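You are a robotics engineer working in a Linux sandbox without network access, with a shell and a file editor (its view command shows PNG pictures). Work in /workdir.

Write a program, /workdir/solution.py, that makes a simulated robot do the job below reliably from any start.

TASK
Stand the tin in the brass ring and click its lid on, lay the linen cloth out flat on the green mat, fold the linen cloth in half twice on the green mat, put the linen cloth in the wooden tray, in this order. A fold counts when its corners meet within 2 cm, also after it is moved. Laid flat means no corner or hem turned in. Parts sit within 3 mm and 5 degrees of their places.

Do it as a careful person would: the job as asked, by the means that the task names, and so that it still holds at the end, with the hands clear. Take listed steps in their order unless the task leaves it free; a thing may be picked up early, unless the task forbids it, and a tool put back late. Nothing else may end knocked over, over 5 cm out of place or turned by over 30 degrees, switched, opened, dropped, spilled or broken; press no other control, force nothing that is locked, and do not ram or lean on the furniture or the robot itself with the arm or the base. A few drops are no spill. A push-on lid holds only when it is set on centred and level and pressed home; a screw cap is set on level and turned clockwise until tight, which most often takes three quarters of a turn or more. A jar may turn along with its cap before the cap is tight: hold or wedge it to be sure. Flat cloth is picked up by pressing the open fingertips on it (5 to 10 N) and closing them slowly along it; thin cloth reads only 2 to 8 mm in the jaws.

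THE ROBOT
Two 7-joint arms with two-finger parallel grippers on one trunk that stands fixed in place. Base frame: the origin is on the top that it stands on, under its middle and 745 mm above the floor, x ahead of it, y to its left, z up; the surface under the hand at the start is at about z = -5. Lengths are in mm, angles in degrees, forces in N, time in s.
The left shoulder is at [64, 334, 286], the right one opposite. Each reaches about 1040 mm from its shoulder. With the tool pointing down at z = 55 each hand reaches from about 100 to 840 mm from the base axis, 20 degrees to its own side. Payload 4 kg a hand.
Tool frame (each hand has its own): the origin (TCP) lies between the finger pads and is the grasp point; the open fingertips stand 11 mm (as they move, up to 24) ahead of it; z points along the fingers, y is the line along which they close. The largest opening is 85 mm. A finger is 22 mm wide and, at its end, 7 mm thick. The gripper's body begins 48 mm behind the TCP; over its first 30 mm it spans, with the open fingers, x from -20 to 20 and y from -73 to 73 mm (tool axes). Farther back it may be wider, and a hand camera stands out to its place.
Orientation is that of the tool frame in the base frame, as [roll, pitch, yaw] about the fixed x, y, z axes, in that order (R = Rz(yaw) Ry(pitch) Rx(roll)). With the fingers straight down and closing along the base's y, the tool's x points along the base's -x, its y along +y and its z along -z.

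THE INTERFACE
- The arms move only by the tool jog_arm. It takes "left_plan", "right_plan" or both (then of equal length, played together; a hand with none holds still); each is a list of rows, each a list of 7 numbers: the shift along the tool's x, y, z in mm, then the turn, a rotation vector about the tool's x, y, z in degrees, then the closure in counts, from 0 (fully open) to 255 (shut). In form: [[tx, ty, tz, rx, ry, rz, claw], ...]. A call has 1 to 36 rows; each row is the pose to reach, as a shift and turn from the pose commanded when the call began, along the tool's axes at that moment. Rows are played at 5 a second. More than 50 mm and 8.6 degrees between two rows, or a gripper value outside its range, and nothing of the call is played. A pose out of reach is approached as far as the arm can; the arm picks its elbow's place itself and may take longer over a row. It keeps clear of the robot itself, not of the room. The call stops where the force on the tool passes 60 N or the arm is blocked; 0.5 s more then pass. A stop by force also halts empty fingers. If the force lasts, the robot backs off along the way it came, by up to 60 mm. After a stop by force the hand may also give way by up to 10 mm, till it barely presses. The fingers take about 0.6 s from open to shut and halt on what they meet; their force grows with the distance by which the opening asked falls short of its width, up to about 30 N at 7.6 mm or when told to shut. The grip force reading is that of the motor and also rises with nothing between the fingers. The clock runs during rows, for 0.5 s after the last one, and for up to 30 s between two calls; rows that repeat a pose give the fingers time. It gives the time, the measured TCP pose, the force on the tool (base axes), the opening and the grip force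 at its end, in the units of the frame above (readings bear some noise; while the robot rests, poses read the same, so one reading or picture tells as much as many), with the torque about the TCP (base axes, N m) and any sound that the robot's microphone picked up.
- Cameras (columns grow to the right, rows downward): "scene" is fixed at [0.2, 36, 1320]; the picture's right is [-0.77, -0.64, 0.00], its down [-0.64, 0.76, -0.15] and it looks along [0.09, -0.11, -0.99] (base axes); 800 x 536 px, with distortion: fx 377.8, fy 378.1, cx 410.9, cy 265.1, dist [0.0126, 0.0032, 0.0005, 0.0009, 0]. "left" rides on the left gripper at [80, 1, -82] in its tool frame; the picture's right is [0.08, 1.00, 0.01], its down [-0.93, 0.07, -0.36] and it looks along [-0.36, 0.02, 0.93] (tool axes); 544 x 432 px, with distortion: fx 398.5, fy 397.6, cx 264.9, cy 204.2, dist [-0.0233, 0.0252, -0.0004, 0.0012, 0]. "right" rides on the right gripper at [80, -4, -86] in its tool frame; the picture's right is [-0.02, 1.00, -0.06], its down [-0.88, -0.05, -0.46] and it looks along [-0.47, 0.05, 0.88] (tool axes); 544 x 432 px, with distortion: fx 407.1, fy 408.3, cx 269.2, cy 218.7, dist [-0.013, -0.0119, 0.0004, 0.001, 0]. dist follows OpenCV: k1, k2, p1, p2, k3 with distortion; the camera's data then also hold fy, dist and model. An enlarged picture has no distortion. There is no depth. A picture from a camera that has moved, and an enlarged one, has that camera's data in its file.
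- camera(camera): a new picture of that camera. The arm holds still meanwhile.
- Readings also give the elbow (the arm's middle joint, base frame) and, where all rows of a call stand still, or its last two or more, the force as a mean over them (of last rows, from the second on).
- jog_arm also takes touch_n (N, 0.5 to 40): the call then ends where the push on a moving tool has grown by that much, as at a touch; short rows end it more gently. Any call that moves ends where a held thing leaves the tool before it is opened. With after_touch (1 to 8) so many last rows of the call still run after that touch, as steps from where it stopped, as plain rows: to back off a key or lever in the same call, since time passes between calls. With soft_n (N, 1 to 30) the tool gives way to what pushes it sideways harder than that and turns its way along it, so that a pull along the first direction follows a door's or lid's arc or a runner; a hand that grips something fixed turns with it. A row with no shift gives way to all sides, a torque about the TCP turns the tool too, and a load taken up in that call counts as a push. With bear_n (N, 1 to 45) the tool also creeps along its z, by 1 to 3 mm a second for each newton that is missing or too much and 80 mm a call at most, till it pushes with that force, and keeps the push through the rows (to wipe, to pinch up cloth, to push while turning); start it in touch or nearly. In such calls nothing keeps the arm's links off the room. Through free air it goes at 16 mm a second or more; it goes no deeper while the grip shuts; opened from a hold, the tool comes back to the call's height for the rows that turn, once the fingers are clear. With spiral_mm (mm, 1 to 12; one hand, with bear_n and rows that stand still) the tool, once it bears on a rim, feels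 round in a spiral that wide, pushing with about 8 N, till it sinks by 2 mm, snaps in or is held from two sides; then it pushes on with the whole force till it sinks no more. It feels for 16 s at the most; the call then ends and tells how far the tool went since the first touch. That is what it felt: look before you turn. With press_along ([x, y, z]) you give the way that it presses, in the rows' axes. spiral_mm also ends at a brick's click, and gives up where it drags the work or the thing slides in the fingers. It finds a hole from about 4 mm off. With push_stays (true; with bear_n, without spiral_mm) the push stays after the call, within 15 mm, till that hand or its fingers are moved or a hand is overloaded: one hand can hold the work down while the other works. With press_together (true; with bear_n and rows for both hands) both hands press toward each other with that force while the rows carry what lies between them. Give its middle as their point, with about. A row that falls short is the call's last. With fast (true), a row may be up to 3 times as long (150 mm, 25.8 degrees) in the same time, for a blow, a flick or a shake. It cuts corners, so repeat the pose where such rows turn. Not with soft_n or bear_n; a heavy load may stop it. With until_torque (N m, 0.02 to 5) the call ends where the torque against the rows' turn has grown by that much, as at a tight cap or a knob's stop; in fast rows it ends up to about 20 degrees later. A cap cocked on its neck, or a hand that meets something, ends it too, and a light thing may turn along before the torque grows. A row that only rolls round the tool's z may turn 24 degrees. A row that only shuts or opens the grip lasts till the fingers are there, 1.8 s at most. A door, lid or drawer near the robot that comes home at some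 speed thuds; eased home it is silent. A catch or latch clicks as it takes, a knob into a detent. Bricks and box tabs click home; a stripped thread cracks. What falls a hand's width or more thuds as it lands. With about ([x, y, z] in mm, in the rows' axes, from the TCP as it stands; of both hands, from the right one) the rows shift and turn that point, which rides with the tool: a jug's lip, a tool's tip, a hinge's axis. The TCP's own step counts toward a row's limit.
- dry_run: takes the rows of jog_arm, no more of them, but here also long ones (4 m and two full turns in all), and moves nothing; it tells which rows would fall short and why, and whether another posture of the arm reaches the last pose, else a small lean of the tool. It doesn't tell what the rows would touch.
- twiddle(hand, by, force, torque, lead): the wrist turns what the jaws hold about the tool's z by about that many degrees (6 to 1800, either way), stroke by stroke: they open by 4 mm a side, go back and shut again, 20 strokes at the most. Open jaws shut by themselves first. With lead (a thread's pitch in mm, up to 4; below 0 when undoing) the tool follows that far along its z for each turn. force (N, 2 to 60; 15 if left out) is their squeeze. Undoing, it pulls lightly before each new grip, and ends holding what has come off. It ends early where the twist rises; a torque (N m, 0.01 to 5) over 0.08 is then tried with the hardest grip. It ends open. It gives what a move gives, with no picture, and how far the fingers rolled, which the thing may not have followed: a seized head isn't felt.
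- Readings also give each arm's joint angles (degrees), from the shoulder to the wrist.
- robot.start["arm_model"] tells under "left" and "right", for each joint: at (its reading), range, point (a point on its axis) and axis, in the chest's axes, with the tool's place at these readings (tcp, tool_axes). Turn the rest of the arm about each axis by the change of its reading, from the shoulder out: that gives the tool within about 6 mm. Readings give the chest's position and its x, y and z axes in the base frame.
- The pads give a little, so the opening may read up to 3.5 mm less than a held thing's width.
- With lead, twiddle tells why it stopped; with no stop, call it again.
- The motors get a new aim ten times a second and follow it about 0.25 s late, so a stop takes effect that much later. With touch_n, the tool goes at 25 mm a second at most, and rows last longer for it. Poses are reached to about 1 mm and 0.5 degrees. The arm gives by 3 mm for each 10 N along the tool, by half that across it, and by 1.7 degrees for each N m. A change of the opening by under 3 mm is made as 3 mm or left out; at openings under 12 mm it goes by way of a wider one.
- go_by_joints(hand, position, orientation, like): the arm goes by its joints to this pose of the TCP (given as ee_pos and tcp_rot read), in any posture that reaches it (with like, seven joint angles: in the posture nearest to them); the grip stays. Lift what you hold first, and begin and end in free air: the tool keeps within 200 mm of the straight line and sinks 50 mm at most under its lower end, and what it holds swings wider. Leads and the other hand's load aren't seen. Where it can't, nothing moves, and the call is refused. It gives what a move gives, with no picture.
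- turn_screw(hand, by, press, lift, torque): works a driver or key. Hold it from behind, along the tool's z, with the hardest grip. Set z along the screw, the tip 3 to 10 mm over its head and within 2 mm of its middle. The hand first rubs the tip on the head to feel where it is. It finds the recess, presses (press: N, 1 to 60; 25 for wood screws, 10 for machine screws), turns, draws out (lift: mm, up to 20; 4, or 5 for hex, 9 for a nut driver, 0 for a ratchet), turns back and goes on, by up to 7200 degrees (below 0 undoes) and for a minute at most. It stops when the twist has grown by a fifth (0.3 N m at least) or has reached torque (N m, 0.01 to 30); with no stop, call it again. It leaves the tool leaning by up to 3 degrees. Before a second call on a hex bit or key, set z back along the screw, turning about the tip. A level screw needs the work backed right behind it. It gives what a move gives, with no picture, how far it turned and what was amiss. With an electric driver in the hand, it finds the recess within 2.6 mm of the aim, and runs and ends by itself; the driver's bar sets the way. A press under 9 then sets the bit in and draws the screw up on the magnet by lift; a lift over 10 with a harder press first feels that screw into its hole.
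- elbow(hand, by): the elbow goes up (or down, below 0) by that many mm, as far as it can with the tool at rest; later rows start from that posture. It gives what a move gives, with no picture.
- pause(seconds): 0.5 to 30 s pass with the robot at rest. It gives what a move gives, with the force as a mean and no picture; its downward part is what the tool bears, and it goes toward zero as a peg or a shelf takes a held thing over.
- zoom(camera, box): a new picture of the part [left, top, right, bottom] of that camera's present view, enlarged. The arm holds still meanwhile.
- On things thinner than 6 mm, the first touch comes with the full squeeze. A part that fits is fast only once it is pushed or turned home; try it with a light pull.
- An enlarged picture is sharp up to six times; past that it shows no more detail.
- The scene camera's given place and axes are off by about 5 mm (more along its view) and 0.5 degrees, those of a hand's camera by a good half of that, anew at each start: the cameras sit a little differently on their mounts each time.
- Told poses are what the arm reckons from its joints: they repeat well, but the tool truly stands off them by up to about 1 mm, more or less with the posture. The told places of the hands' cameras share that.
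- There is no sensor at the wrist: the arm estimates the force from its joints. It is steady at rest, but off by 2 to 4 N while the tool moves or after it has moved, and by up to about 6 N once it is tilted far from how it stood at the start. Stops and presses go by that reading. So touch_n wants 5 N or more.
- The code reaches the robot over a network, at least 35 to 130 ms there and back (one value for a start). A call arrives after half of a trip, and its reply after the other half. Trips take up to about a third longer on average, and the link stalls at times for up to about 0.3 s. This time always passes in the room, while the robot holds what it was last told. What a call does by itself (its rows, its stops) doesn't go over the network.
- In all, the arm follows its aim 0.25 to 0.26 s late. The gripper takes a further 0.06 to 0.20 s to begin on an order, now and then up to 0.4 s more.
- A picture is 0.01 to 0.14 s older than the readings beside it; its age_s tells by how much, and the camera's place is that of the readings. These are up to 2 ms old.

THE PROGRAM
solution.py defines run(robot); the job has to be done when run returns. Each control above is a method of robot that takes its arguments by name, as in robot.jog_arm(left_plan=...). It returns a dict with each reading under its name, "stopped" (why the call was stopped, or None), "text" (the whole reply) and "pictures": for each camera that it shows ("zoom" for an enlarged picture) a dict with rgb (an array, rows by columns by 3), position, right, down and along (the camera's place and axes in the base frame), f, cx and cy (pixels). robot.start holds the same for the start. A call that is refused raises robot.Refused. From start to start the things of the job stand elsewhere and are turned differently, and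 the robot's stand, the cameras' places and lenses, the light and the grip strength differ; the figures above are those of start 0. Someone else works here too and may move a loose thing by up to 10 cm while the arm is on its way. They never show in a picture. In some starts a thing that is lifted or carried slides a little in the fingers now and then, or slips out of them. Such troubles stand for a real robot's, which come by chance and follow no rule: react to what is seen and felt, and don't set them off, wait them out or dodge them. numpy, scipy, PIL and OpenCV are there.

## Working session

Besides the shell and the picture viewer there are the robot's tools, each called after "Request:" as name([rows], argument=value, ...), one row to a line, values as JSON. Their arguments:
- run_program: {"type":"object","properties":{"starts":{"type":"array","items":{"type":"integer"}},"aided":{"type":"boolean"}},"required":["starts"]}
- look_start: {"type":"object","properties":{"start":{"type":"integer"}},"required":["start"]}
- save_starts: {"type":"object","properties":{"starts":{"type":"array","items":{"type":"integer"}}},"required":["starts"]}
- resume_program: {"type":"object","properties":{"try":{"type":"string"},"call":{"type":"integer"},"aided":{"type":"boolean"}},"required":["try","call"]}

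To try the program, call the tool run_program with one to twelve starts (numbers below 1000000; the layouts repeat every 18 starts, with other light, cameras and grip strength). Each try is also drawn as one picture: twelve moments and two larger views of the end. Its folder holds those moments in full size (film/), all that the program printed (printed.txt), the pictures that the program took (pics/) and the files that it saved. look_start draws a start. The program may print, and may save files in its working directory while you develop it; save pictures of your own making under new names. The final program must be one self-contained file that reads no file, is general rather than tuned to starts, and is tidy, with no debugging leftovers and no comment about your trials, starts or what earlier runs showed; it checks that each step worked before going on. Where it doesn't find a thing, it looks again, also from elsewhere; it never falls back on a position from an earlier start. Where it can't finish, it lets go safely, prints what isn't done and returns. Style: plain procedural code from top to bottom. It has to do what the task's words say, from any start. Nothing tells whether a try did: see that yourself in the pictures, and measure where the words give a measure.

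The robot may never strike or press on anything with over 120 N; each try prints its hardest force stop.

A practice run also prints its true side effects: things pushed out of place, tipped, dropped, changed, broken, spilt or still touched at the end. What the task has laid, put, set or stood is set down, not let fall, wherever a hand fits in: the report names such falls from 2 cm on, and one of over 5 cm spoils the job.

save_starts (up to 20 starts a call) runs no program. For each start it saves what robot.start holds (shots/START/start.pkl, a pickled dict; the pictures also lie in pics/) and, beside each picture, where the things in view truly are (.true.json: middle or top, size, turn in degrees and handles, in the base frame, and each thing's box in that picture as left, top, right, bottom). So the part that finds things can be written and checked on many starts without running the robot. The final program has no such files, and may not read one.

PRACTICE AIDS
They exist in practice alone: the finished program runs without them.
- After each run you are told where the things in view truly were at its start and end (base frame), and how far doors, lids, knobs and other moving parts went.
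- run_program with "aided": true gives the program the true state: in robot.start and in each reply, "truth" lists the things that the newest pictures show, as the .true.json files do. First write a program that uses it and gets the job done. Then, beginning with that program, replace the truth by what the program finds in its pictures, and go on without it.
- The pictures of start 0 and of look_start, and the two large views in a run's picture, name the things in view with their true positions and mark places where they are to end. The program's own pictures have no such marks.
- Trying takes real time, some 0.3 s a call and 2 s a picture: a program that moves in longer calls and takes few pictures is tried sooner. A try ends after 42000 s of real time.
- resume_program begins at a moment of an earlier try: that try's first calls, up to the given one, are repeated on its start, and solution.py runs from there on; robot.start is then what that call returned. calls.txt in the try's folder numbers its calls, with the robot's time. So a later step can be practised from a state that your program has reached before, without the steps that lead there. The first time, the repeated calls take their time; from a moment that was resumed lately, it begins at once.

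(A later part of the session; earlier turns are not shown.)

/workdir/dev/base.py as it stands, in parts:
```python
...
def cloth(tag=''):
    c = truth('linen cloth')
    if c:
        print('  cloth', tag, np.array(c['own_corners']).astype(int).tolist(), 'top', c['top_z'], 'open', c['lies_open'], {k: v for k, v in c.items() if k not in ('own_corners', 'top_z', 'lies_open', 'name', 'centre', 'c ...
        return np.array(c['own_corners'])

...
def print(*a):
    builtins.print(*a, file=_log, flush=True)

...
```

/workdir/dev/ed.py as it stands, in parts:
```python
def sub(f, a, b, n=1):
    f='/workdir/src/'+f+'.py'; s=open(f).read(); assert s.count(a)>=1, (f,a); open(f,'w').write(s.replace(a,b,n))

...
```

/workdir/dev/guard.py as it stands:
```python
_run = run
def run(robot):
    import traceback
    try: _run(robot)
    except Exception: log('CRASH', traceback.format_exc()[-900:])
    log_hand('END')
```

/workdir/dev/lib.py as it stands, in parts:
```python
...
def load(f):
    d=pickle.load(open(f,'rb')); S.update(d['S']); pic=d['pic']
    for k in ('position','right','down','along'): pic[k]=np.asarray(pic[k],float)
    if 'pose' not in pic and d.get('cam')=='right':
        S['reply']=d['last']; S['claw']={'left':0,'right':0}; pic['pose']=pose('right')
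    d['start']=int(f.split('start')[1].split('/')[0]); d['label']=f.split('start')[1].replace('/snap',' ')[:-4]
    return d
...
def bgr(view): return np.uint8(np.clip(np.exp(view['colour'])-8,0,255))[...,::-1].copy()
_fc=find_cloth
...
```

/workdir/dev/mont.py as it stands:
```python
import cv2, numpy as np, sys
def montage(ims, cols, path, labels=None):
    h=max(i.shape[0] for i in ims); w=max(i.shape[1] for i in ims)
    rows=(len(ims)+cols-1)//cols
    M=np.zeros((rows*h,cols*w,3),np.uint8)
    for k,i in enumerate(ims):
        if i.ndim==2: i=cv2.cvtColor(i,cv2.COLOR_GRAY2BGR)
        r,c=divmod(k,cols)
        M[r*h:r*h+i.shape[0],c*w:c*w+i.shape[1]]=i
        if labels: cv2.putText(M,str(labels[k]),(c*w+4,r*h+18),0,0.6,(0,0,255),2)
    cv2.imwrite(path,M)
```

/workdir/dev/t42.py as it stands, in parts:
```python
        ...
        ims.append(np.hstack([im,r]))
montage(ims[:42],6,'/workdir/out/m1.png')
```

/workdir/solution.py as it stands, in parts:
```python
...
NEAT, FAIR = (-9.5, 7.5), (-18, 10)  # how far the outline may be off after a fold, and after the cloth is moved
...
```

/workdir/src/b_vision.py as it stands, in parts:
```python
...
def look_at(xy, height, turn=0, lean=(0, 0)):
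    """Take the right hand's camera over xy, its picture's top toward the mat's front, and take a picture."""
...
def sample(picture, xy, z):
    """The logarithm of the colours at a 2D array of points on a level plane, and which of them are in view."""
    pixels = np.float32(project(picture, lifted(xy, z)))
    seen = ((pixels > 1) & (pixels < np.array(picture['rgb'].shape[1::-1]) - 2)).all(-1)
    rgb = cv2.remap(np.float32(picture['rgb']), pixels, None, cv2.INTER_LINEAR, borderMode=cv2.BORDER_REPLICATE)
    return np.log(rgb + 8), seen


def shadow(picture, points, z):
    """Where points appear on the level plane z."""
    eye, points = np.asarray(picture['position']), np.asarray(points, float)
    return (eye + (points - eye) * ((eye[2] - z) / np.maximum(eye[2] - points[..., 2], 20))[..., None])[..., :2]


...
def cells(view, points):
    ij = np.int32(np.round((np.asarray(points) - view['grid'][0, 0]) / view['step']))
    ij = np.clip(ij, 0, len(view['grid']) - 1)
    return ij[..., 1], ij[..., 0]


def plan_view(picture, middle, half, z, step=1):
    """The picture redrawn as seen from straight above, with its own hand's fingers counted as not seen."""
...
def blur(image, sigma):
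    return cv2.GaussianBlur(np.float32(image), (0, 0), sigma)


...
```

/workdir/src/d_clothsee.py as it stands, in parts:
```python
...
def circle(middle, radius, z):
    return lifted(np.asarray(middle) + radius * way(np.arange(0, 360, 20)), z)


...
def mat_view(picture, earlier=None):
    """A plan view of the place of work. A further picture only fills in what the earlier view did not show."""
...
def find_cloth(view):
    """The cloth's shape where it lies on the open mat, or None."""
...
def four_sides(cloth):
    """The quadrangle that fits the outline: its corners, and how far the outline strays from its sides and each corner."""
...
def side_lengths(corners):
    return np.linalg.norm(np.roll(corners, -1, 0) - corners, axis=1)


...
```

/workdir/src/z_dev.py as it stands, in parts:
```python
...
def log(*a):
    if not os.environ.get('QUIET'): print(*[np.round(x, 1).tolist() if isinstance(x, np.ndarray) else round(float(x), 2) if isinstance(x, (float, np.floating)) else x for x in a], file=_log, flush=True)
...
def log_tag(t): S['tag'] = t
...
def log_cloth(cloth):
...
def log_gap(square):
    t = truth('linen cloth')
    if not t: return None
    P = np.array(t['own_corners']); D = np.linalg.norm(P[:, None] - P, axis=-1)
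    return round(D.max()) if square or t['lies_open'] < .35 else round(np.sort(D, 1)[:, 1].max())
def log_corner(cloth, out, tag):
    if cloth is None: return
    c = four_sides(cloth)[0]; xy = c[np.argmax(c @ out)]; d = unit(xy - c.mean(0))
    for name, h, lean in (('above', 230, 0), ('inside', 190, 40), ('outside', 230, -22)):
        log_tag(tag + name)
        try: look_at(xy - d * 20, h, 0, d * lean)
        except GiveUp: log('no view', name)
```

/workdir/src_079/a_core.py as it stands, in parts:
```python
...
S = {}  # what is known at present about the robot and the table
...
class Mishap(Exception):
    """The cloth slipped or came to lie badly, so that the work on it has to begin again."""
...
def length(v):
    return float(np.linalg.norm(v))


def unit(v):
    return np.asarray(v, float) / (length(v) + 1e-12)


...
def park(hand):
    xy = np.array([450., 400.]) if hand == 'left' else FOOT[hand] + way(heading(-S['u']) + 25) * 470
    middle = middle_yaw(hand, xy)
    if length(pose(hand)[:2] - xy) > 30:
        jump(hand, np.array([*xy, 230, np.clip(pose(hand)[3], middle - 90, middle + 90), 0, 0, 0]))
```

```bash
cd /workdir && cat src/b_vision.py | sed -n 1,135p
```

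```text
# ---------------------------------------------------------------- pictures

def reframed(picture, origin, axes):
    """The picture with its camera's place and axes carried out of the frame given."""
    turned = {key: axes @ picture[key] for key in ('right', 'down', 'along')}
    return dict(picture, position=origin + axes @ picture['position'], **turned)


def with_mount_error(shot, error):
    """A hand camera's picture, with the camera shifted and turned on its bracket."""
    axes = tool_axes(shot['pose'])
    turn = Rotation.from_rotvec(axes @ error[3:], degrees=True).as_matrix()
    return reframed(shot, shot['position'] + axes @ error[:3] - turn @ shot['position'], turn)


def snap(hand='right'):
    """A new picture from a hand's camera."""
    reply = S['robot'].camera(camera=hand)
    shot = with_mount_error(dict(reply['pictures'][hand], pose=pose(hand)), S['mount error'] * (hand == 'right'))
    log_shot(shot, reply)
    return shot


def view_pose(xy, height, yaw, lean):
    """A pose of the right hand whose camera looks at xy from above, with about this lean, or None."""
    mount = S['mount']
    ray = unit(mount['along'] - .12 * mount['down'])
    q = np.array([0, 0, 0, yaw, 0, 0, 0.])
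    aim = tool_axes(q) @ ray
    upright = -unit(aim[:2]) * np.degrees(np.arccos(-aim[2]))
    for slant in (0, 4, -4, 8, -8, 12, -12, 16, -16, 20, -20, 25, -25, 30):
        q[4:6] = upright + lean + unit(xy - FOOT['right']) * slant
        aim = tool_axes(q) @ ray
        q[:3] = lifted(xy, S['z0']) + aim * height / aim[2] - tool_axes(q) @ mount['position']
        if in_reach('right', q):
            return q
    return None


def look_at(xy, height, turn=0, lean=(0, 0)):
    """Take the right hand's camera over xy, its picture's top toward the mat's front, and take a picture."""
    for extra in (0, -20, 20, -45, 45, -90):
        q = view_pose(xy, height, heading(-S['v']) % 360 + turn + extra, lean)
        if q is not None:
            if length((pose('right') - q)[:6]) > 3 or S['claw']['right']:
                jump('right', q)
            return snap()
    raise GiveUp('the camera cannot be taken to where it has to look')


def project(picture, points):
    d = np.asarray(points, float) - picture['position']
    depth = np.maximum(d @ picture['along'], 1)
    x, y = d @ picture['right'] / depth, d @ picture['down'] / depth
    if picture.get('dist') is not None:
        k1, k2, p1, p2, k3 = picture['dist']
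        r = np.minimum(x * x + y * y, 3)
        grown = 1 + k1 * r + k2 * r * r + k3 * r ** 3
        x, y = x * grown + 2 * p1 * x * y + p2 * (r + 2 * x * x), y * grown + p1 * (r + 2 * y * y) + 2 * p2 * x * y
    return np.stack([picture['cx'] + picture['f'] * x, picture['cy'] + picture.get('fy', picture['f']) * y], -1)


def sample(picture, xy, z):
    """The logarithm of the colours at a 2D array of points on a level plane, and which of them are in view."""
    pixels = np.float32(project(picture, lifted(xy, z)))
    seen = ((pixels > 1) & (pixels < np.array(picture['rgb'].shape[1::-1]) - 2)).all(-1)
    rgb = cv2.remap(np.float32(picture['rgb']), pixels, None, cv2.INTER_LINEAR, borderMode=cv2.BORDER_REPLICATE)
    return np.log(rgb + 8), seen


def shadow(picture, points, z):
    """Where points appear on the level plane z."""
    eye, points = np.asarray(picture['position']), np.asarray(points, float)
    return (eye + (points - eye) * ((eye[2] - z) / np.maximum(eye[2] - points[..., 2], 20))[..., None])[..., :2]


def covered(view, points):
    """The cells of a plan view inside the convex hull of these points."""
    cells = np.clip((np.asarray(points) - view['grid'][0, 0]) / view['step'], -9000, 9000)
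    mask = np.zeros(view['seen'].shape, np.uint8)
    return cv2.fillConvexPoly(mask, cv2.convexHull(np.int32(np.round(cells))), 1) > 0


def cells(view, points):
    ij = np.int32(np.round((np.asarray(points) - view['grid'][0, 0]) / view['step']))
    ij = np.clip(ij, 0, len(view['grid']) - 1)
    return ij[..., 1], ij[..., 0]


def plan_view(picture, middle, half, z, step=1):
    """The picture redrawn as seen from straight above, with its own hand's fingers counted as not seen."""
    ticks = np.arange(-half, half + 1, step, dtype=float)
    grid = np.stack(np.meshgrid(ticks, ticks), -1) + middle
    colour, seen = sample(picture, grid, z)
    view = dict(picture=picture, grid=grid, step=step, z=z, colour=blur(colour, .8), seen=seen)
    if 'pose' in picture:
        q = picture['pose']
        for side in (-1, 1):
            finger = np.array([[x, side * y, d] for x in (-15, 15) for y in (39, 66) for d in (-50, 14)])
            view['seen'] &= ~covered(view, shadow(picture, q[:3] + finger @ tool_axes(q).T, z))
    return view


def blur(image, sigma):
    return cv2.GaussianBlur(np.float32(image), (0, 0), sigma)


def grown(mask, by):
    """The mask widened by so many cells, or narrowed if that is below zero."""
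    if by < 0:
        return ~grown(~mask, -by)
    return cv2.distanceTransform(np.uint8(~mask), cv2.DIST_L2, 5) <= by


def largest(mask):
    count, labels, stats, _ = cv2.connectedComponentsWithStats(np.uint8(mask))
    return labels == 1 + np.argmax(stats[1:, cv2.CC_STAT_AREA]) if count > 1 else mask


def outline(view, mask):
    """The outline of a mask, anticlockwise, with a point at every step."""
    points = max(cv2.findContours(np.uint8(mask), cv2.RETR_EXTERNAL, cv2.CHAIN_APPROX_NONE)[0], key=len)[:, 0]
    if cv2.contourArea(points, True) < 0:
        points = points[::-1]
    points = ndimage.gaussian_filter1d(np.float64(points), 1.2, axis=0, mode='wrap')
    points = np.vstack([points, points[:1]])
    run = np.r_[0, np.cumsum(np.linalg.norm(np.diff(points, axis=0), axis=1))]
    even = np.stack([np.interp(np.arange(run[-1]), run, points[:, k]) for k in (0, 1)], -1)
    return view['grid'][0, 0] + even * view['step']


def fit_rectangle(points, angles, slack):
    """The rectangle whose sides run through most outline points: (middle, angle, size, share of points on it)."""
    middle, best = (points.min(0) + points.max(0)) / 2, None
    for angle in angles:
```

```bash
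cd /workdir/dev && cat > t44.py <<'E'
import os; os.environ['QUIET']='1'
from lib import *
D=pickle.load(open('/tmp/ds.pkl','rb'))
rows=[]
for x in D:
    if x['e'][2] not in sys.argv[1].split(',') or x['e'][0].split('/')[-1]<sys.argv[2]: continue
    S.update(x['S']); cloth=x['cloth']; c,w,b=four_sides(cloth)
    k=np.argmax(c@(S['u']+(-1 if x['e'][2].startswith(('two','one')) else 1)*S['v']))
    c=np.roll(c,-k,0); b=np.roll(b,-k)
    P=x['P']; G=np.linalg.norm(P[:,None]-P,axis=-1).max(); G2=np.linalg.norm(P[:,None,:2]-P[:,:2],axis=-1).max()
    rows.append((x['e'][2],G,x['label'].ljust(8)+' %s G%3d/%3d'%(x['e'][2].ljust(4),G,G2)+' ex %s w %.1f b %s z %s'%((side_lengths(c)-S['side']/2).round().astype(int),w,b.round().astype(int),(P[:,2]-P[:,2].min()).round().astype(int))))
for r in sorted(rows): print(r[2])
E
python3 t44.py two,slid,tray 070
```

```text
180 74   slid G  9/  9 ex [-33  -6 -34   5] w 4.6 b [2 2 2 1] z [0 0 2 2]
148 44   slid G 11/ 10 ex [-38   0 -30   0] w 2.0 b [1 2 4 1] z [0 1 5 7]
195 44   slid G 11/  8 ex [-29  -2 -34   1] w 2.3 b [1 1 1 1] z [ 0  3 11  9]
162 72   slid G 12/  9 ex [-39  -3 -31   0] w 1.9 b [1 0 2 2] z [ 0  5  8 11]
179 59   slid G 13/  7 ex [-36  -2 -34   5] w 3.2 b [4 0 5 2] z [ 1  0  5 13]
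197 46   slid G 14/ 12 ex [-36   0 -34   4] w 1.6 b [2 1 4 2] z [ 3  0  1 10]
168 77   slid G 15/ 15 ex [-30   0 -36   4] w 1.6 b [2 1 3 1] z [1 2 0 4]
192 41   slid G 15/ 14 ex [-37   2 -33   6] w 2.3 b [0 2 4 1] z [0 1 4 7]
188 56   slid G 16/ 11 ex [-37   0 -35   1] w 2.0 b [1 1 4 1] z [ 0  1  2 12]
183 44   slid G 17/ 16 ex [-35   2 -33  -1] w 2.0 b [0 1 2 2] z [ 0  1  6 11]
167 101  slid G 18/ 18 ex [-35   6 -34   4] w 5.4 b [1 5 3 1] z [ 0  3  6 16]
177 65   slid G 18/ 12 ex [-32   4 -32   9] w 3.3 b [3 1 4 2] z [ 0 12 14 15]
145 84   slid G 18/ 13 ex [-31  -4 -34   4] w 1.1 b [1 1 3 2] z [ 0 10 15 15]
179 39   slid G 19/ 17 ex [-36  -3 -33   5] w 2.8 b [4 4 2 2] z [0 4 4 8]
174 36   slid G 20/ 16 ex [-37   6 -30   6] w 1.7 b [1 3 3 1] z [ 0 10 10 14]
185 05   slid G 22/ 21 ex [-38  -2 -29   6] w 2.9 b [2 1 5 2] z [1 2 0 8]
172 81   slid G 23/ 23 ex [-40   5 -32   7] w 2.4 b [1 2 4 2] z [3 1 0 6]
186 41   slid G 25/ 22 ex [-35   1 -32   3] w 1.7 b [ 0 -1  4  1] z [ 0  6 13 12]
182 53   slid G 26/  6 ex [-36   1 -33   0] w 2.4 b [1 0 2 1] z [ 4  0  6 26]
180 54   slid G 42/ 38 ex [-38   1 -34   0] w 1.4 b [0 2 2 2] z [ 0  2  8 23]
179 61   tray G  7/  7 ex [-1 -1 -3  0] w 3.7 b [4 1 4 6] z [0 1 2 3]
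180 76   tray G  9/  9 ex [-1 -1 -5  4] w 5.8 b [7 5 2 4] z [0 1 4 4]
195 46   tray G 10/  8 ex [-3 -1 -4  0] w 2.5 b [2 2 3 2] z [0 1 8 6]
192 43   tray G 10/ 10 ex [-3 -4 -2  7] w 8.5 b [ 5 -2  4  3] z [0 4 4 5]
148 46   tray G 11/ 11 ex [-2 -2 -4 -1] w 5.3 b [5 3 3 3] z [0 1 2 3]
162 74   tray G 11/ 11 ex [-6 -1  0 -2] w 1.8 b [4 0 3 1] z [0 2 3 4]
168 79   tray G 13/ 13 ex [ 1  1 -5  4] w 2.4 b [4 1 4 2] z [0 1 0 2]
177 67   tray G 13/ 10 ex [2 4 1 6] w 2.0 b [3 1 4 2] z [ 0  8  8 12]
145 86   tray G 13/ 13 ex [-5 -3 -3  4] w 2.1 b [1 2 2 3] z [0 2 3 4]
197 48   tray G 13/ 13 ex [-2 -1 -6  3] w 3.4 b [1 2 3 1] z [0 1 4 5]
188 59   tray G 16/ 13 ex [-3 -5 -6 -4] w 5.9 b [ 3 -1  4  0] z [0 0 2 9]
179 41   tray G 16/ 16 ex [-10   0  -1   2] w 14.4 b [ 6 -1  6  1] z [0 5 5 8]
174 38   tray G 16/ 15 ex [1 4 1 5] w 2.1 b [1 2 2 0] z [0 6 6 8]
167 103  tray G 18/ 18 ex [ 0  2 -5 -1] w 3.1 b [3 2 3 0] z [ 0  2  3 10]
186 43   tray G 19/ 16 ex [-3  0 -5 -2] w 3.3 b [ 1 -1  3  0] z [ 0  8  9 11]
182 55   tray G 22/  7 ex [-2  0 -1 -2] w 2.3 b [2 0 2 1] z [ 0  0  6 21]
172 83   tray G 22/ 22 ex [-1  5 -3  5] w 4.1 b [3 1 3 2] z [0 1 1 4]
185 07   tray G 24/ 23 ex [-6  1  3  4] w 5.1 b [ 6 -1  6  6] z [0 0 0 6]
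183 46   tray G 53/ 52 ex [  1   0 -11   0] w 6.7 b [ 7  1  2 -2] z [0 1 8 6]
180 56   tray G249/249 ex [ 5  7  0 13] w 18.0 b [ 4 -1  2 13] z [ 7  0  1 17]
180 73   two  G  7/  7 ex [-2 -6  5  6] w 4.4 b [5 1 2 3] z [0 1 3 4]
179 58   two  G 10/  9 ex [ 1 -1  5  2] w 3.0 b [5 1 5 5] z [0 0 1 2]
162 71   two  G 10/ 10 ex [-3 -4  3  1] w 2.2 b [4 0 2 1] z [0 2 2 3]
148 43   two  G 11/ 11 ex [-7  0  4  1] w 4.0 b [6 2 4 5] z [0 0 1 3]
195 43   two  G 12/  7 ex [-3  0  4 -1] w 2.2 b [1 1 2 4] z [ 0  2 10 10]
193 49   two  G 13/ 10 ex [ 0 -3 -1  5] w 6.5 b [6 7 3 5] z [ 0  2  8 11]
187 51   two  G 13/ 12 ex [-2  3  5  9] w 2.9 b [4 2 4 5] z [0 1 0 6]
197 30   two  G 13/ 12 ex [5 1 2 3] w 7.2 b [2 9 2 2] z [0 1 5 5]
197 45   two  G 14/ 12 ex [1 0 3 5] w 1.4 b [2 1 4 5] z [1 0 1 8]
192 40   two  G 15/ 13 ex [-2  1  4  7] w 3.1 b [2 2 5 5] z [0 0 9 8]
177 64   two  G 16/ 13 ex [3 5 4 7] w 3.3 b [3 1 5 2] z [ 0  9 10 11]
183 43   two  G 17/ 15 ex [-6  1  2 -2] w 5.3 b [5 1 3 3] z [0 1 8 8]
185 52   two  G 17/ 16 ex [0 7 6 5] w 12.0 b [ 1 12  5  5] z [ 0  1  5 10]
145 83   two  G 17/ 17 ex [-3 -6  4  4] w 1.8 b [2 1 3 3] z [0 1 3 4]
174 35   two  G 17/ 16 ex [-1  4  7  5] w 1.7 b [1 1 4 2] z [0 6 6 7]
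188 55   two  G 17/ 13 ex [-1  1  3  3] w 2.3 b [3 0 4 4] z [ 0  0  3 13]
167 43   two  G 19/ 19 ex [9 2 6 5] w 12.9 b [ 3 11  2  1] z [0 2 3 5]
167 100  two  G 19/ 19 ex [3 5 5 2] w 5.3 b [5 5 3 4] z [ 0  2  4 11]
168 76   two  G 19/ 19 ex [1 0 2 5] w 2.4 b [5 2 3 5] z [0 2 0 2]
179 38   two  G 20/ 18 ex [-7 -4  5  6] w 3.7 b [5 3 3 3] z [0 4 4 8]
167 36   two  G 20/ 20 ex [1 8 4 5] w 3.0 b [1 3 5 4] z [0 1 4 8]
170 94   two  G 21/ 16 ex [ 1  4 12  7] w 4.7 b [-1  3  5  2] z [ 0  7 14 15]
185 81   two  G 21/ 21 ex [-5 12  7  3] w 3.6 b [2 3 5 2] z [ 0 11  6  9]
172 80   two  G 22/ 22 ex [-3  4  5  4] w 4.7 b [ 2 -1  4  4] z [3 2 0 6]
185 32   two  G 22/ 22 ex [ 2 -5  8  9] w 6.8 b [6 5 5 4] z [0 0 0 6]
170 135  two  G 23/ 15 ex [ 1  8 12  5] w 6.6 b [-1  7  7  7] z [ 0  1 17 19]
182 52   two  G 23/  8 ex [ 0  1  3 -2] w 2.5 b [2 0 3 1] z [ 0  0  5 23]
185 01   two  G 24/ 23 ex [-1 -2  8  6] w 3.4 b [6 1 5 4] z [1 2 0 8]
193 62   two  G 24/ 24 ex [-4 -4  3  0] w 6.0 b [6 4 3 6] z [0 6 7 9]
186 40   two  G 24/ 20 ex [0 0 4 5] w 3.4 b [ 1 -1  5  6] z [ 0  7 14 13]
172 49   two  G 26/ 23 ex [-3  8  7  1] w 3.0 b [-1  3  5  2] z [ 0  0  3 17]
187 82   two  G 28/ 28 ex [-3  1 10  6] w 3.2 b [ 2 -1  4  7] z [0 0 1 9]
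175 152  two  G 28/ 28 ex [1 7 0 6] w 7.5 b [2 8 4 2] z [0 1 0 1]
170 53   two  G 30/ 30 ex [-2  8  5 10] w 3.6 b [2 1 7 5] z [0 5 6 8]
145 69   two  G 38/ 38 ex [ 0 -7  3  4] w 6.6 b [1 7 1 5] z [0 0 0 4]
180 53   two  G 41/ 37 ex [-3  2  4  1] w 1.9 b [1 2 3 3] z [ 0  5 11 24]
```

```bash
cd /workdir/dev && cat ed.py && cat > e30.py <<'E'
from ed import sub, between
sub('d_clothsee','''def look_at_cloth(aim, height):''','''def stripe_end(stripes, row):
    """The column at which a stripe, followed toward the first column, fades or jogs aside onto a lower layer."""
    track, level = [], []
    for column in range(70, -1, -1):
        first = max(round(row) - 4, 0)
        near = stripes[first:first + 9, column]
        row = first + np.average(np.arange(len(near)), weights=np.maximum(near - .4 * near.max(), 1e-9))
        track.append(row)
        level.append(near.max())
        if column < 50 and (abs(row - track[-5] - (track[-5] - track[-17]) / 3) > 1.5
                            or level[-1] < .45 * np.median(level[-16:-4])):
            break
    return column


def top_layer_short(cloth, corners):
    """How far the top layer ends short of the first of these corners, going by where its nearest stripes run and end."""
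    sides, ticks = np.array([unit(corners[k] - corners[0]) for k in (1, 3)]), np.arange(125.)
    colour, _ = sample(cloth['picture'], corners[0] + np.stack(np.meshgrid(ticks, ticks), -1) @ sides, cloth['z'])
    blue = blur(colour[..., 2] - 1.5 * colour[..., 0], 1)
    blue = max(blue, blue.T, key=lambda image: np.abs(np.diff(image[20:, 20:], axis=0)).sum())
    stripes = ndimage.white_tophat(blue, (13, 1))
    profile, spacing = stripes[:, 46:54].mean(1), S['side'] / 11.6
    rows = 10 + find_peaks(profile[10:], height=.3 * np.percentile(profile[12:], 96), distance=15)[0][:3]
    if len(rows) < 2:
        return spacing
    ends = [stripe_end(stripes, row) for row in rows]
    log('NOTE', 'stripes', rows, ends)
    return length(np.maximum([np.median(ends) - 1, (rows[0] - 12) % spacing - 12, 3 * (rows[1] - rows[0] - spacing)], 0))


def look_at_cloth(aim, height):''')
sub('a_core','''from scipy.spatial''','''from scipy.signal import find_peaks
from scipy.spatial''')
sub('f_fold','''    if excess.min() < allowed[0] or max(excess.max(), wavy + 2, blunt.max() + 1) > allowed[1]:
        raise Mishap('the folded cloth\\'s corners do not meet')
    return rear, front
''','''    if max(allowed[0] - excess.min(), max(excess.max(), wavy + 2, blunt.max() + 1) - allowed[1]) > S['leeway']:
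        raise Mishap('the folded cloth\\'s corners do not meet')
    return rear, front


def check_open_corner(cloth, toward, find):
    """Where all four corners meet, the top layer has to reach the outline, and none may stand up in a slanting view."""
    corners = four_sides(cloth)[0]
    corners = np.roll(corners, -np.argmax(corners @ toward), 0)
    outward = unit(corners[0] - corners[2])
    if top_layer_short(cloth, corners) > 13.5 + S['leeway']:
        raise Mishap('the top layer of the cloth falls short')
    log_tag('slant')
    slanting = find(look_at(corners[0] - outward * 20, 190, lean=outward * 40))
    if slanting is not None: log('NOTE', 'stands', (slanting['edge'] @ outward).max() - (cloth['edge'] @ outward).max(), 'gap', log_gap(True)); log_cloth(None)  # dev
    if slanting is not None and (slanting['edge'] @ outward).max() - (cloth['edge'] @ outward).max() > 11 + S['leeway']:
        raise Mishap('a corner of the cloth stands up')
''')
sub('f_fold','''    log_corner(cloth, S['u'] - S['v'], 'two')
''','')
sub('f_fold','''    log_corner(cloth, S['u'] + S['v'], 'tray')
''','')
sub('f_fold','''        raise Mishap('a layer of the cloth was left behind in the fold')
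''','''        raise Mishap('a layer of the cloth was left behind in the fold')
    check_open_corner(cloth, S['u'] - S['v'], lambda picture: find_cloth(mat_view(picture)))
    log_corner(cloth, S['u'] - S['v'], 'two')
''')
sub('f_fold','''        raise Mishap('the cloth lies on the tray\\'s rim')
''','''        raise Mishap('the cloth lies on the tray\\'s rim')
    check_open_corner(cloth, S['u'] + S['v'], find_cloth_in_bay)
    log_corner(cloth, S['u'] + S['v'], 'tray')
    park('right')
''')
sub('f_fold','''    for _ in range(12):
        try:
''','''    """Fold the cloth and put it in the tray. If it comes out badly, begin again, and in time judge a little less strictly."""
    for attempt in range(14):
        S['leeway'] = max(attempt - 3, 0) / 2
        try:
''')
sub('z_dev',"(('above', 230, 0), ('inside', 190, 40), ('outside', 230, -22))","(('outside', 170, -35),)")
sub('z_dev','LIMIT = 3600','LIMIT = 5400')
E
python3 e30.py && cat t23.py && cat sum.sh && sed -n 135,270p ../src/b_vision.py
```

```text
def sub(f, a, b, n=1):
    f='/workdir/src/'+f+'.py'; s=open(f).read(); assert s.count(a)>=1, (f,a); open(f,'w').write(s.replace(a,b,n))

def between(f,a,b,new):
    f='/workdir/src/'+f+'.py'; s=open(f).read(); i=s.index(a); j=s.index(b,i) if b else len(s); open(f,'w').write(s[:i]+new+s[j:])
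import os; os.environ['QUIET']='1'
import lib
from lib import *
F=pickle.load(open('flats.pkl','rb'))
lib.set_down=lambda g:P.update(g); P={}; lib.pose=lambda h:P[h].copy(); lib.play=lib.lift_off=lib.log_hand=lambda *a,**k:None
for f in F[::25]:
    c=None
    for n in f['ns']: d=load(f"{f['run']}/snap{n:02d}.pkl"); c=lib._fc(mat_view(d['pic'],c))
    done=[]; n=0
    while smooth(c,done): n+=1
    print(f['label'],f['open'],c['mask'].sum(),n,done,round(unevenness(c),2))
for d in $(ls -d /workdir/runs/$1* | sort -t t -k4 -n); do echo -n "$(basename $d | sed 's/.*start//'): "; awk '/^CLOTH/{if(!f)printf "%d ",$2*100+.5} /^span/{printf "(%d%s) ",$2,$3} /^MISHAP/{f=0;printf "[M:%s %s %s] ",$3,$4,$NF} /^pull back/{printf "PB "} /^smooth/{printf "s"} /^square/{printf "q"} /^pull in/{printf "PI "} /^fetch/{printf "F "} /^shake/{printf "SH "} /^FOLD/{f=1;printf "%s ",$1} /^NOTE/{$1="";printf "{%s } ",$0} /^TRAY/{printf "TRAY "} /out of reach/{printf "OOR "} /refused/{printf "REF "} /^seated/{printf "spiral "} /^moved/{printf "moved "} /left the tool/{printf "SLIP "} /^take /{printf "%s ",$2} /Error|GiveUp:|Mishap:/{printf "<<%s>> ",substr($0,length($0)-30)} /^END r/{printf "t=%d rt=%s",$4,$6}' $d/log.txt | sed 's/\.0//g; s/excess //g; s/, / /g; s/wavy /w/g; s/blunt /b/g; s/gap /G/g; s/{ edge [0-9]* }//; s/{ /{/g; s/ }/}/g'; echo; done
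    for angle in angles:
        sides, share = [], 0
        for normal in way(angle + np.array([0, 180, 90, 270])):
            reach = (points - middle) @ normal
            votes = ndimage.gaussian_filter1d(np.float64(np.bincount(np.int32(reach[reach > 10] + .5))), slack,
                                              mode='constant')
            sides.append(np.argmax(votes))
            share += votes.max() * 2.5 * slack / len(points)
        if best is None or share > best[3]:
            shift = way(angle) * (sides[0] - sides[1]) / 2 + way(angle + 90) * (sides[2] - sides[3]) / 2
            best = middle + shift, angle, np.array([sides[0] + sides[1], sides[2] + sides[3]], float), share
    return best


def corners_of(middle, angle, size):
    halves = np.array([[1, 1], [-1, 1], [-1, -1], [1, -1]]) * size / 2
    return middle + halves @ way(np.array([angle, angle + 90]))


# ---------------------------------------------------------------- the mat, the tray and the round things

GREEN, RED = np.float32([-.65, 1, -.35]), np.float32([.85, -2.1, 1.25])

MAT_SIZE = np.array([960, 680])
TRAY_FLOOR, TRAY_RIM, TRAY_WALL = 6, 24, 6.5

# For each round thing: the usual height of its top over the mat and the mix of colours in which it stands out.
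ROUND = {'ring': (18, [-1, 2, 0]), 'tin': (36, [0, 1, 0]), 'lid': (18, RED), 'lid on the tin': (40, RED)}


def find_round(name, picture):
    """Where a round thing appears at its usual height: (xy, radius), or None."""
    height, mix = ROUND[name]
    z = S['z0'] + height
    middle = shadow(picture, picture['position'] + picture['along'] * 100, z)
    view = plan_view(picture, middle, int(min(.9 * (picture['position'][2] - z), 380)), z, 1.5)
    image = view['colour'] @ np.float32(mix)

    def around(radius):
        return np.array([np.roll(image, -np.int32(np.round(d[::-1] * radius / 1.5)), (0, 1))
                         for d in way(np.arange(0, 360, 22.5))])

    best = 0
    inside = grown(view['seen'], -20)
    for radius in (27, 29.5, 32, 34.5) if name == 'ring' else (24.5, 27, 29.5):
        if name == 'ring':
            steps = around(radius) - np.maximum(around(radius - 6), around(radius + 6))
        else:
            steps = (np.minimum(around(radius - 5), around(radius - 9) + .2)
                     - np.maximum(around(radius + 5), around(radius + 13)))
        score = np.sort(steps, 0)[2:7].mean(0) * inside
        if score.max() > best:
            best, xy, found = score.max(), view['grid'][np.unravel_index(score.argmax(), score.shape)], radius
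    log('    round', name, round(float(best), 2))
    kind = name.split()[0]
    S['clearest'][kind] = max(best, S['clearest'].get(kind, 0))
    return fit_circle(name, picture, xy, found) if best > np.clip(.55 * S['clearest'][kind], .1, .18) else None


def fit_circle(name, picture, xy, radius):
    """Fit the ring's bright top, the tin's rim or the circle that is printed on the lid."""
    rays = way(np.arange(0, 360, 5.))
    share, sigma, order = {'ring': (1, 25, 2), 'tin': (1, 7, 1)}.get(name, (.85, 7, 2))
    radius *= share
    for span in (4, .8):
        radii = radius + np.arange(-18, 18, .1)
        colour, _ = sample(picture, xy + rays[:, None] * radii[:, None], S['z0'] + ROUND[name][0])
        profile = colour @ ROUND['ring'][1] if name == 'ring' else colour[..., 1]
        answer = -ndimage.gaussian_filter1d(profile - profile.mean(), sigma, axis=1, order=order, truncate=5)
        answer = np.sqrt(np.maximum(answer, 0))
        ticks = np.linspace(-span, span, 17)
        trials = np.stack(np.meshgrid(ticks, ticks, ticks), -1).reshape(-1, 3)
        columns = np.int32(180.5 + 10 * (trials[:, :2] @ rays.T + trials[:, 2:]))
        best = trials[answer[np.arange(len(rays)), columns].sum(1).argmax()]
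        xy, radius = xy + best[:2], radius + best[2]
    return xy, radius / share


def find_mat(picture, share):
    """The direction of the green mat's long sides and the points of the mat that are in view, or None."""
    view = plan_view(picture, np.array([150., -50.]), 900, S['z0'], 3)
    green = view['colour'][..., 1] - view['colour'][..., 0]
    near = view['seen'] & (np.linalg.norm(view['grid'] - [150, -50], axis=-1) < 200)
    mat, rest = np.percentile(green[near], 60), np.percentile(green[view['seen']], 45)
    glaring = view['colour'][..., 0] > np.log(252)
    mask = grown(grown(view['seen'] & ~glaring & (green > rest + share * (mat - rest)), -4), 4)
    mask &= largest(grown(mask, 12))
    if mat - rest < .08 or mask.sum() * view['step'] ** 2 < 150000:
        return None
    angle = fit_rectangle(outline(view, grown(grown(mask, 20), -20)), np.arange(0, 90, .5), 4)[1]
    points = view['grid'][mask]
    angle = max(angle, angle + 90, key=lambda a: np.std(points @ way(a)))
    size = np.ptp(np.percentile(points @ way(np.array([angle, angle + 90])).T, [.3, 99.7], axis=0), axis=0)
    return (angle, points) if np.abs(size / MAT_SIZE - .98).max() < .07 else None


def find_mat_edge(picture, point, outward):
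    """The exact line of one of the mat's edges near a guess: a point on it and its outward direction."""
    along, out = np.arange(-260, 261, 4.)[:, None, None], np.arange(-45, 46.)
    best = -1
    for angle in heading(outward) + np.arange(-2, 2.1, .25):
        colour, seen = sample(picture, point + along * way(angle + 90) + out[:, None] * way(angle), S['z0'])
        drop = -ndimage.gaussian_filter1d(colour[..., 1] - colour[..., 0], 1.5, axis=1, order=1)
        drop = (np.clip(drop, -.1, .1) * seen).sum(0)
        if drop.max() > best:
            best, line = drop.max(), (point + out[drop.argmax()] * way(angle), way(angle))
    return line


def find_tray(picture, ring):
    """The rectangle of the tray's rim: the patch of wood in which the ring stands."""
    view = plan_view(picture, ring, 340, S['z0'] + TRAY_RIM)
    tint = view['colour'] @ np.float32([[1, 0], [-1, 1], [0, -1]])
    away = np.linalg.norm(view['grid'] - ring, axis=-1)
    wood = np.median(tint[(away > 40) & (away < 60)], axis=0)
    mask = view['seen'] & (np.linalg.norm((tint - wood) * [1, .6], axis=-1) < .16)
    mask |= view['seen'] & (tint[..., 0] > wood[0])
    mask = largest(grown(grown(ndimage.binary_fill_holes(grown(mask, 2) | (away < 38)), -52), 50))
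    if mask.sum() < 30000:
        return None
    middle, angle, size, share = fit_rectangle(outline(view, mask), np.arange(0, 90, .5), 1.5)
    if size[0] < size[1]:
        angle, size = angle + 90, size[::-1]
    if way(angle) @ (middle - ring) < 0:
        angle += 180
    log('    tray', middle.round(), angle, size, round(share, 2), round(size[0] / 2 - way(angle) @ (middle - ring)))
    ring_to_end = size[0] / 2 - way(angle) @ (middle - ring)
    return (middle, angle, size) if 30 < ring_to_end < 56 and 1.2 < size[0] / size[1] < 1.42 else None
```

```bash
cd /workdir/dev && cat > t45.py <<'E'
import os; os.environ['QUIET']='1'
from lib import *
D=pickle.load(open('/tmp/ds.pkl','rb'))
out=[]
for x in D:
    if x['e'][2] not in sys.argv[1].split(',') or x['e'][0].split('/')[-1]<sys.argv[2]: continue
    S.update(x['S']); cloth=x['cloth']; c=four_sides(cloth)[0]
    c=np.roll(c,-np.argmax(c@(S['u']+(-1 if x['e'][2].startswith(('two','one')) else 1)*S['v'])),0)
    P=x['P']; G=np.linalg.norm(P[:,None]-P,axis=-1).max()
    out.append((top_layer_short(cloth,c),x['label'],x['e'][2],G,np.linalg.norm(P[:3,:2]-P[3,:2],axis=1).max()))
print('; '.join('%.0f %s %s G%d/%d'%o for o in sorted(out)))
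E
python3 t45.py two,tray 070; cd .. && cat src/*.py dev/guard.py > solution.py && python3 -m py_compile solution.py && python3 - <<'E'
import sys; sys.path.insert(0,'/workdir/dev')
from lib import *
import lib
for n in range(1,11):
    d=load('/workdir/runs/086_start185/snap%02d.pkl'%n); print(n,d['tag'],end='; ')
for a,b,f,s in ((1,3,lambda p: lib._fc(mat_view(p)),-1),(7,9,find_cloth_in_bay,1)):
    A=f(load('/workdir/runs/086_start185/snap%02d.pkl'%a)['pic']); B=f(load('/workdir/runs/086_start185/snap%02d.pkl'%b)['pic'])
    o=unit(S['u']+s*S['v']); print((B['edge']@o).max()-(A['edge']@o).max() if B else None)
E
```

```text
0 145 83 two G17/17; 0 162 71 two G10/10; 0 162 74 tray G11/11; 0 172 49 two G26/19; 0 174 35 two G17/16; 0 182 52 two G23/8; 0 182 55 tray G22/7; 0 192 40 two G15/13; 0 197 30 two G13/10; 0 170 53 two G30/29; 1 174 38 tray G16/14; 1 167 103 tray G18/11; 2 167 36 two G20/12; 2 179 58 two G10/9; 2 180 56 tray G249/222; 2 167 100 two G19/12; 3 168 79 tray G13/13; 3 172 83 tray G22/13; 3 193 49 two G13/10; 3 180 76 tray G9/9; 4 195 43 two G12/7; 4 167 43 two G19/13; 4 170 94 two G21/9; 4 179 61 tray G7/7; 4 145 69 two G38/21; 4 172 80 two G22/13; 4 197 48 tray G13/13; 4 187 82 two G28/16; 5 148 46 tray G11/7; 5 195 46 tray G10/8; 5 180 73 two G7/5; 5 192 43 tray G10/10; 6 170 135 two G23/11; 6 197 45 two G14/12; 6 145 86 tray G13/10; 6 193 62 two G24/24; 6 179 41 tray G16/12; 7 168 76 two G19/19; 7 188 59 tray G16/13; 7 188 55 two G17/13; 7 175 152 two G28/25; 8 148 43 two G11/10; 10 177 67 tray G13/10; 10 183 46 tray G53/52; 12 187 51 two G13/12; 12 177 64 two G16/10; 12 183 43 two G17/13; 13 185 52 two G17/16; 14 186 43 tray G19/16; 14 185 07 tray G24/23; 16 186 40 two G24/20; 17 185 32 two G22/22; 18 185 01 two G24/23; 20 180 53 two G41/37; 29 185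 81 two G21/15; 40 179 38 two G20/18
1 cloth; 2 twoabove; 3 twoinside; 4 twooutside; 5 cloth; 6 cloth; 7 bay; 8 trayabove; 9 trayinside; 10 trayoutside; -0.9035828117538074
-1.006922570591314
```

```bash
cd /workdir/dev && cat > t46.py <<'E'
from lib import *
D=pickle.load(open('/tmp/ds.pkl','rb'))
ims=[]
for x in D:
    if x['label'] not in sys.argv[1].split(',') or x['e'][0].split('/')[-1]<'070': continue
    S.update(x['S']); cloth=x['cloth']; c=four_sides(cloth)[0]
    c=np.roll(c,-np.argmax(c@(S['u']+(-1 if x['e'][2].startswith(('two','one')) else 1)*S['v'])),0)
    print(x['label'],top_layer_short(cloth,c))
    v=plan_view(cloth['picture'],c.mean(0),125,cloth['z'],.6); im=bgr(v)
    for j,p in enumerate(shadow(cloth['picture'],x['P'],cloth['z'])):
        i=cells(v,p); cv2.circle(im,(int(i[1]),int(i[0])),3,[(255,0,0),(255,200,0),(0,200,0),(0,0,255)][j],-1)
    cv2.putText(im,x['label'],(5,15),0,.5,(0,255,255),1); ims.append(im)
montage(ims,4,'/workdir/out/m1.png')
E
python3 t46.py "183 46,193 62,175 152,145 69,172 83,179 38,185 81,170 53"
```

```text
NOTE stripes [25, 53, 80] [8, 5, 5]
145 69 4.123105625617661
NOTE stripes [23, 52, 82] [0, 0, 0]
170 53 0.14249912913988894
NOTE stripes [27, 56, 85] [0, 0, 0]
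172 83 3.0
NOTE stripes [17, 47, 74] [15, 0, 8]
175 152 7.381168332222414
NOTE stripes [27, 57, 118] [3, 49, 41]
179 38 40.16707943995405
NOTE stripes [34, 60, 90] [0, 4, 10]
183 46 10.44030650891055
NOTE stripes [18, 45, 75] [30, 38, 0]
185 81 29.0
NOTE stripes [26, 53, 78] [4, 7, 11]
193 62 6.324555320336759
```

View /workdir/out/m1.png

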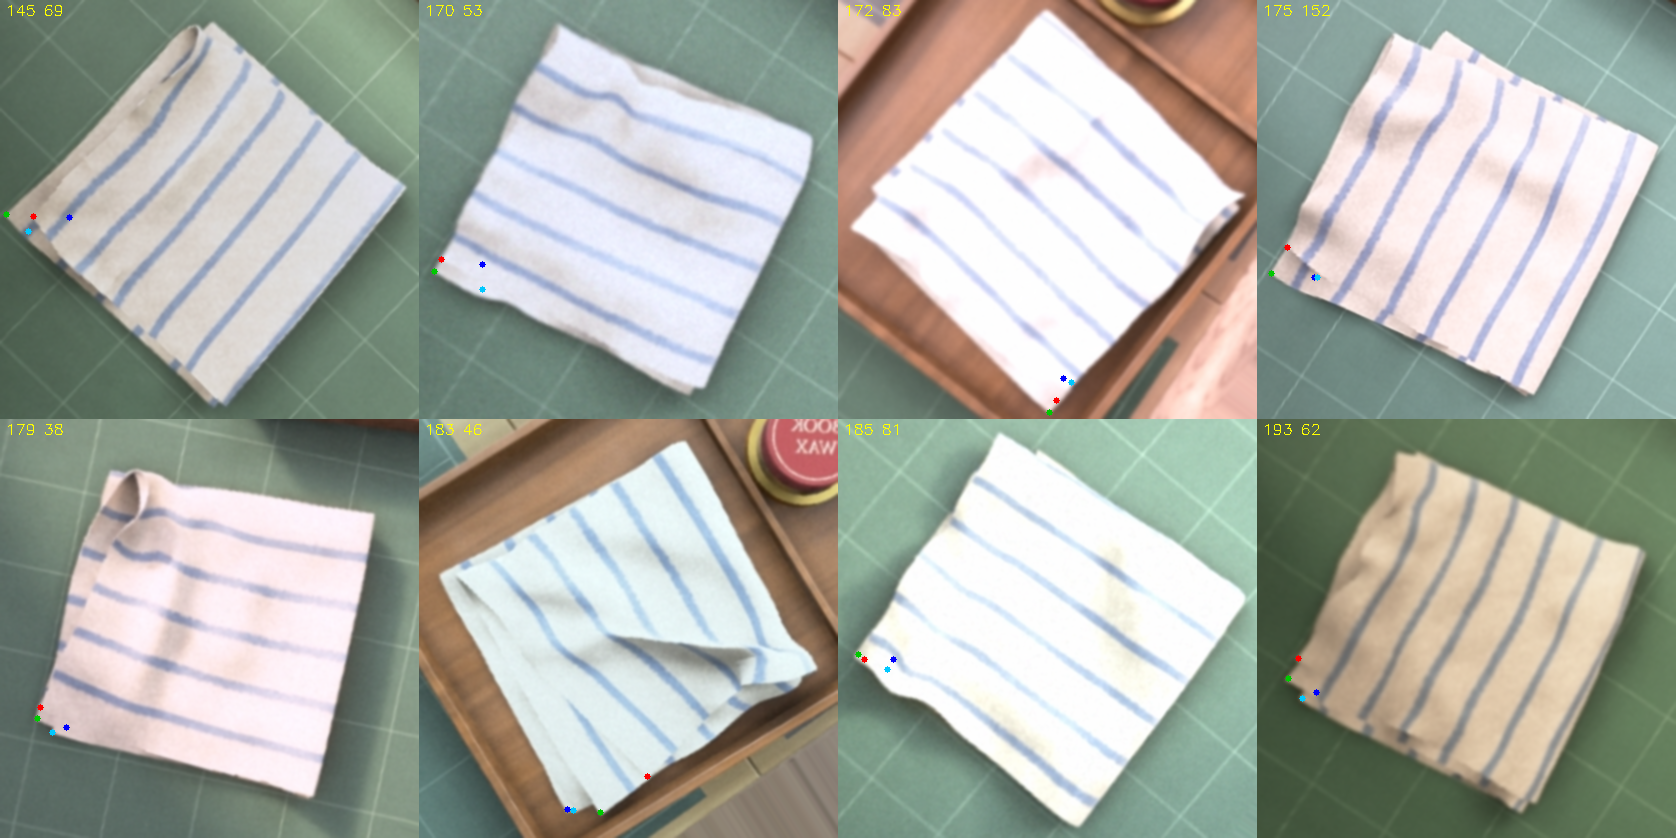

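```bash
cd /workdir/dev && cat > e31.py <<'E'
from ed import sub, between
sub('d_clothsee','"""The column at which a stripe,','"""The row and column at which a stripe,')
sub('d_clothsee','''            break
    return column
''','''            break
    return np.mean(track[-9:-4]), column
''')
sub('d_clothsee','''    ends = [stripe_end(stripes, row) for row in rows]
''','''    rows, ends = np.transpose([stripe_end(stripes, row) for row in rows])
''')
sub('f_fold','NEAT, FAIR = (-9.5, 7.5), (-18, 10)','NEAT, FAIR = 7.5, 10')
sub('f_fold',"max(allowed[0] - excess.min(), max(excess.max(), wavy + 2, blunt.max() + 1) - allowed[1])","max(-9.5 - excess.min(), max(excess.max(), wavy + 2, blunt.max() + 1) - allowed)")
E
python3 e31.py; python3 t45.py two,tray 070; cd .. && cat src/*.py dev/guard.py > solution.py && python3 -m py_compile solution.py && cp -r src src_087
```

```text
0 162 71 two G10/10; 0 162 74 tray G11/11; 0 172 49 two G26/19; 0 182 52 two G23/8; 0 182 55 tray G22/7; 0 195 43 two G12/7; 0 192 40 two G15/13; 1 197 30 two G13/10; 1 170 53 two G30/29; 1 170 94 two G21/9; 1 174 38 tray G16/14; 2 167 103 tray G18/11; 2 167 36 two G20/12; 2 172 80 two G22/13; 3 174 35 two G17/16; 3 180 76 tray G9/9; 3 193 49 two G13/10; 3 167 100 two G19/12; 4 145 83 two G17/17; 4 167 43 two G19/13; 4 179 61 tray G7/7; 4 170 135 two G23/11; 4 187 82 two G28/16; 5 145 69 two G38/21; 5 197 48 tray G13/13; 5 179 58 two G10/9; 5 172 83 tray G22/13; 5 195 46 tray G10/8; 5 180 73 two G7/5; 5 168 79 tray G13/13; 6 148 46 tray G11/7; 6 193 62 two G24/24; 6 145 86 tray G13/10; 7 197 45 two G14/12; 7 192 43 tray G10/10; 7 175 152 two G28/25; 7 188 59 tray G16/13; 7 188 55 two G17/13; 8 179 41 tray G16/12; 9 168 76 two G19/19; 9 148 43 two G11/10; 10 183 43 two G17/13; 12 180 56 tray G249/222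; 12 187 51 two G13/12; 12 177 67 tray G13/10; 13 185 52 two G17/16; 14 186 43 tray G19/16; 14 185 07 tray G24/23; 14 177 64 two G16/10; 16 186 40 two G24/20; 16 185 32 two G22/22; 17 185 01 two G24/23; 19 180 53 two G41/37; 20 183 46 tray G53/52; 30 185 81 two G21/15; 41 179 38 two G20/18
```

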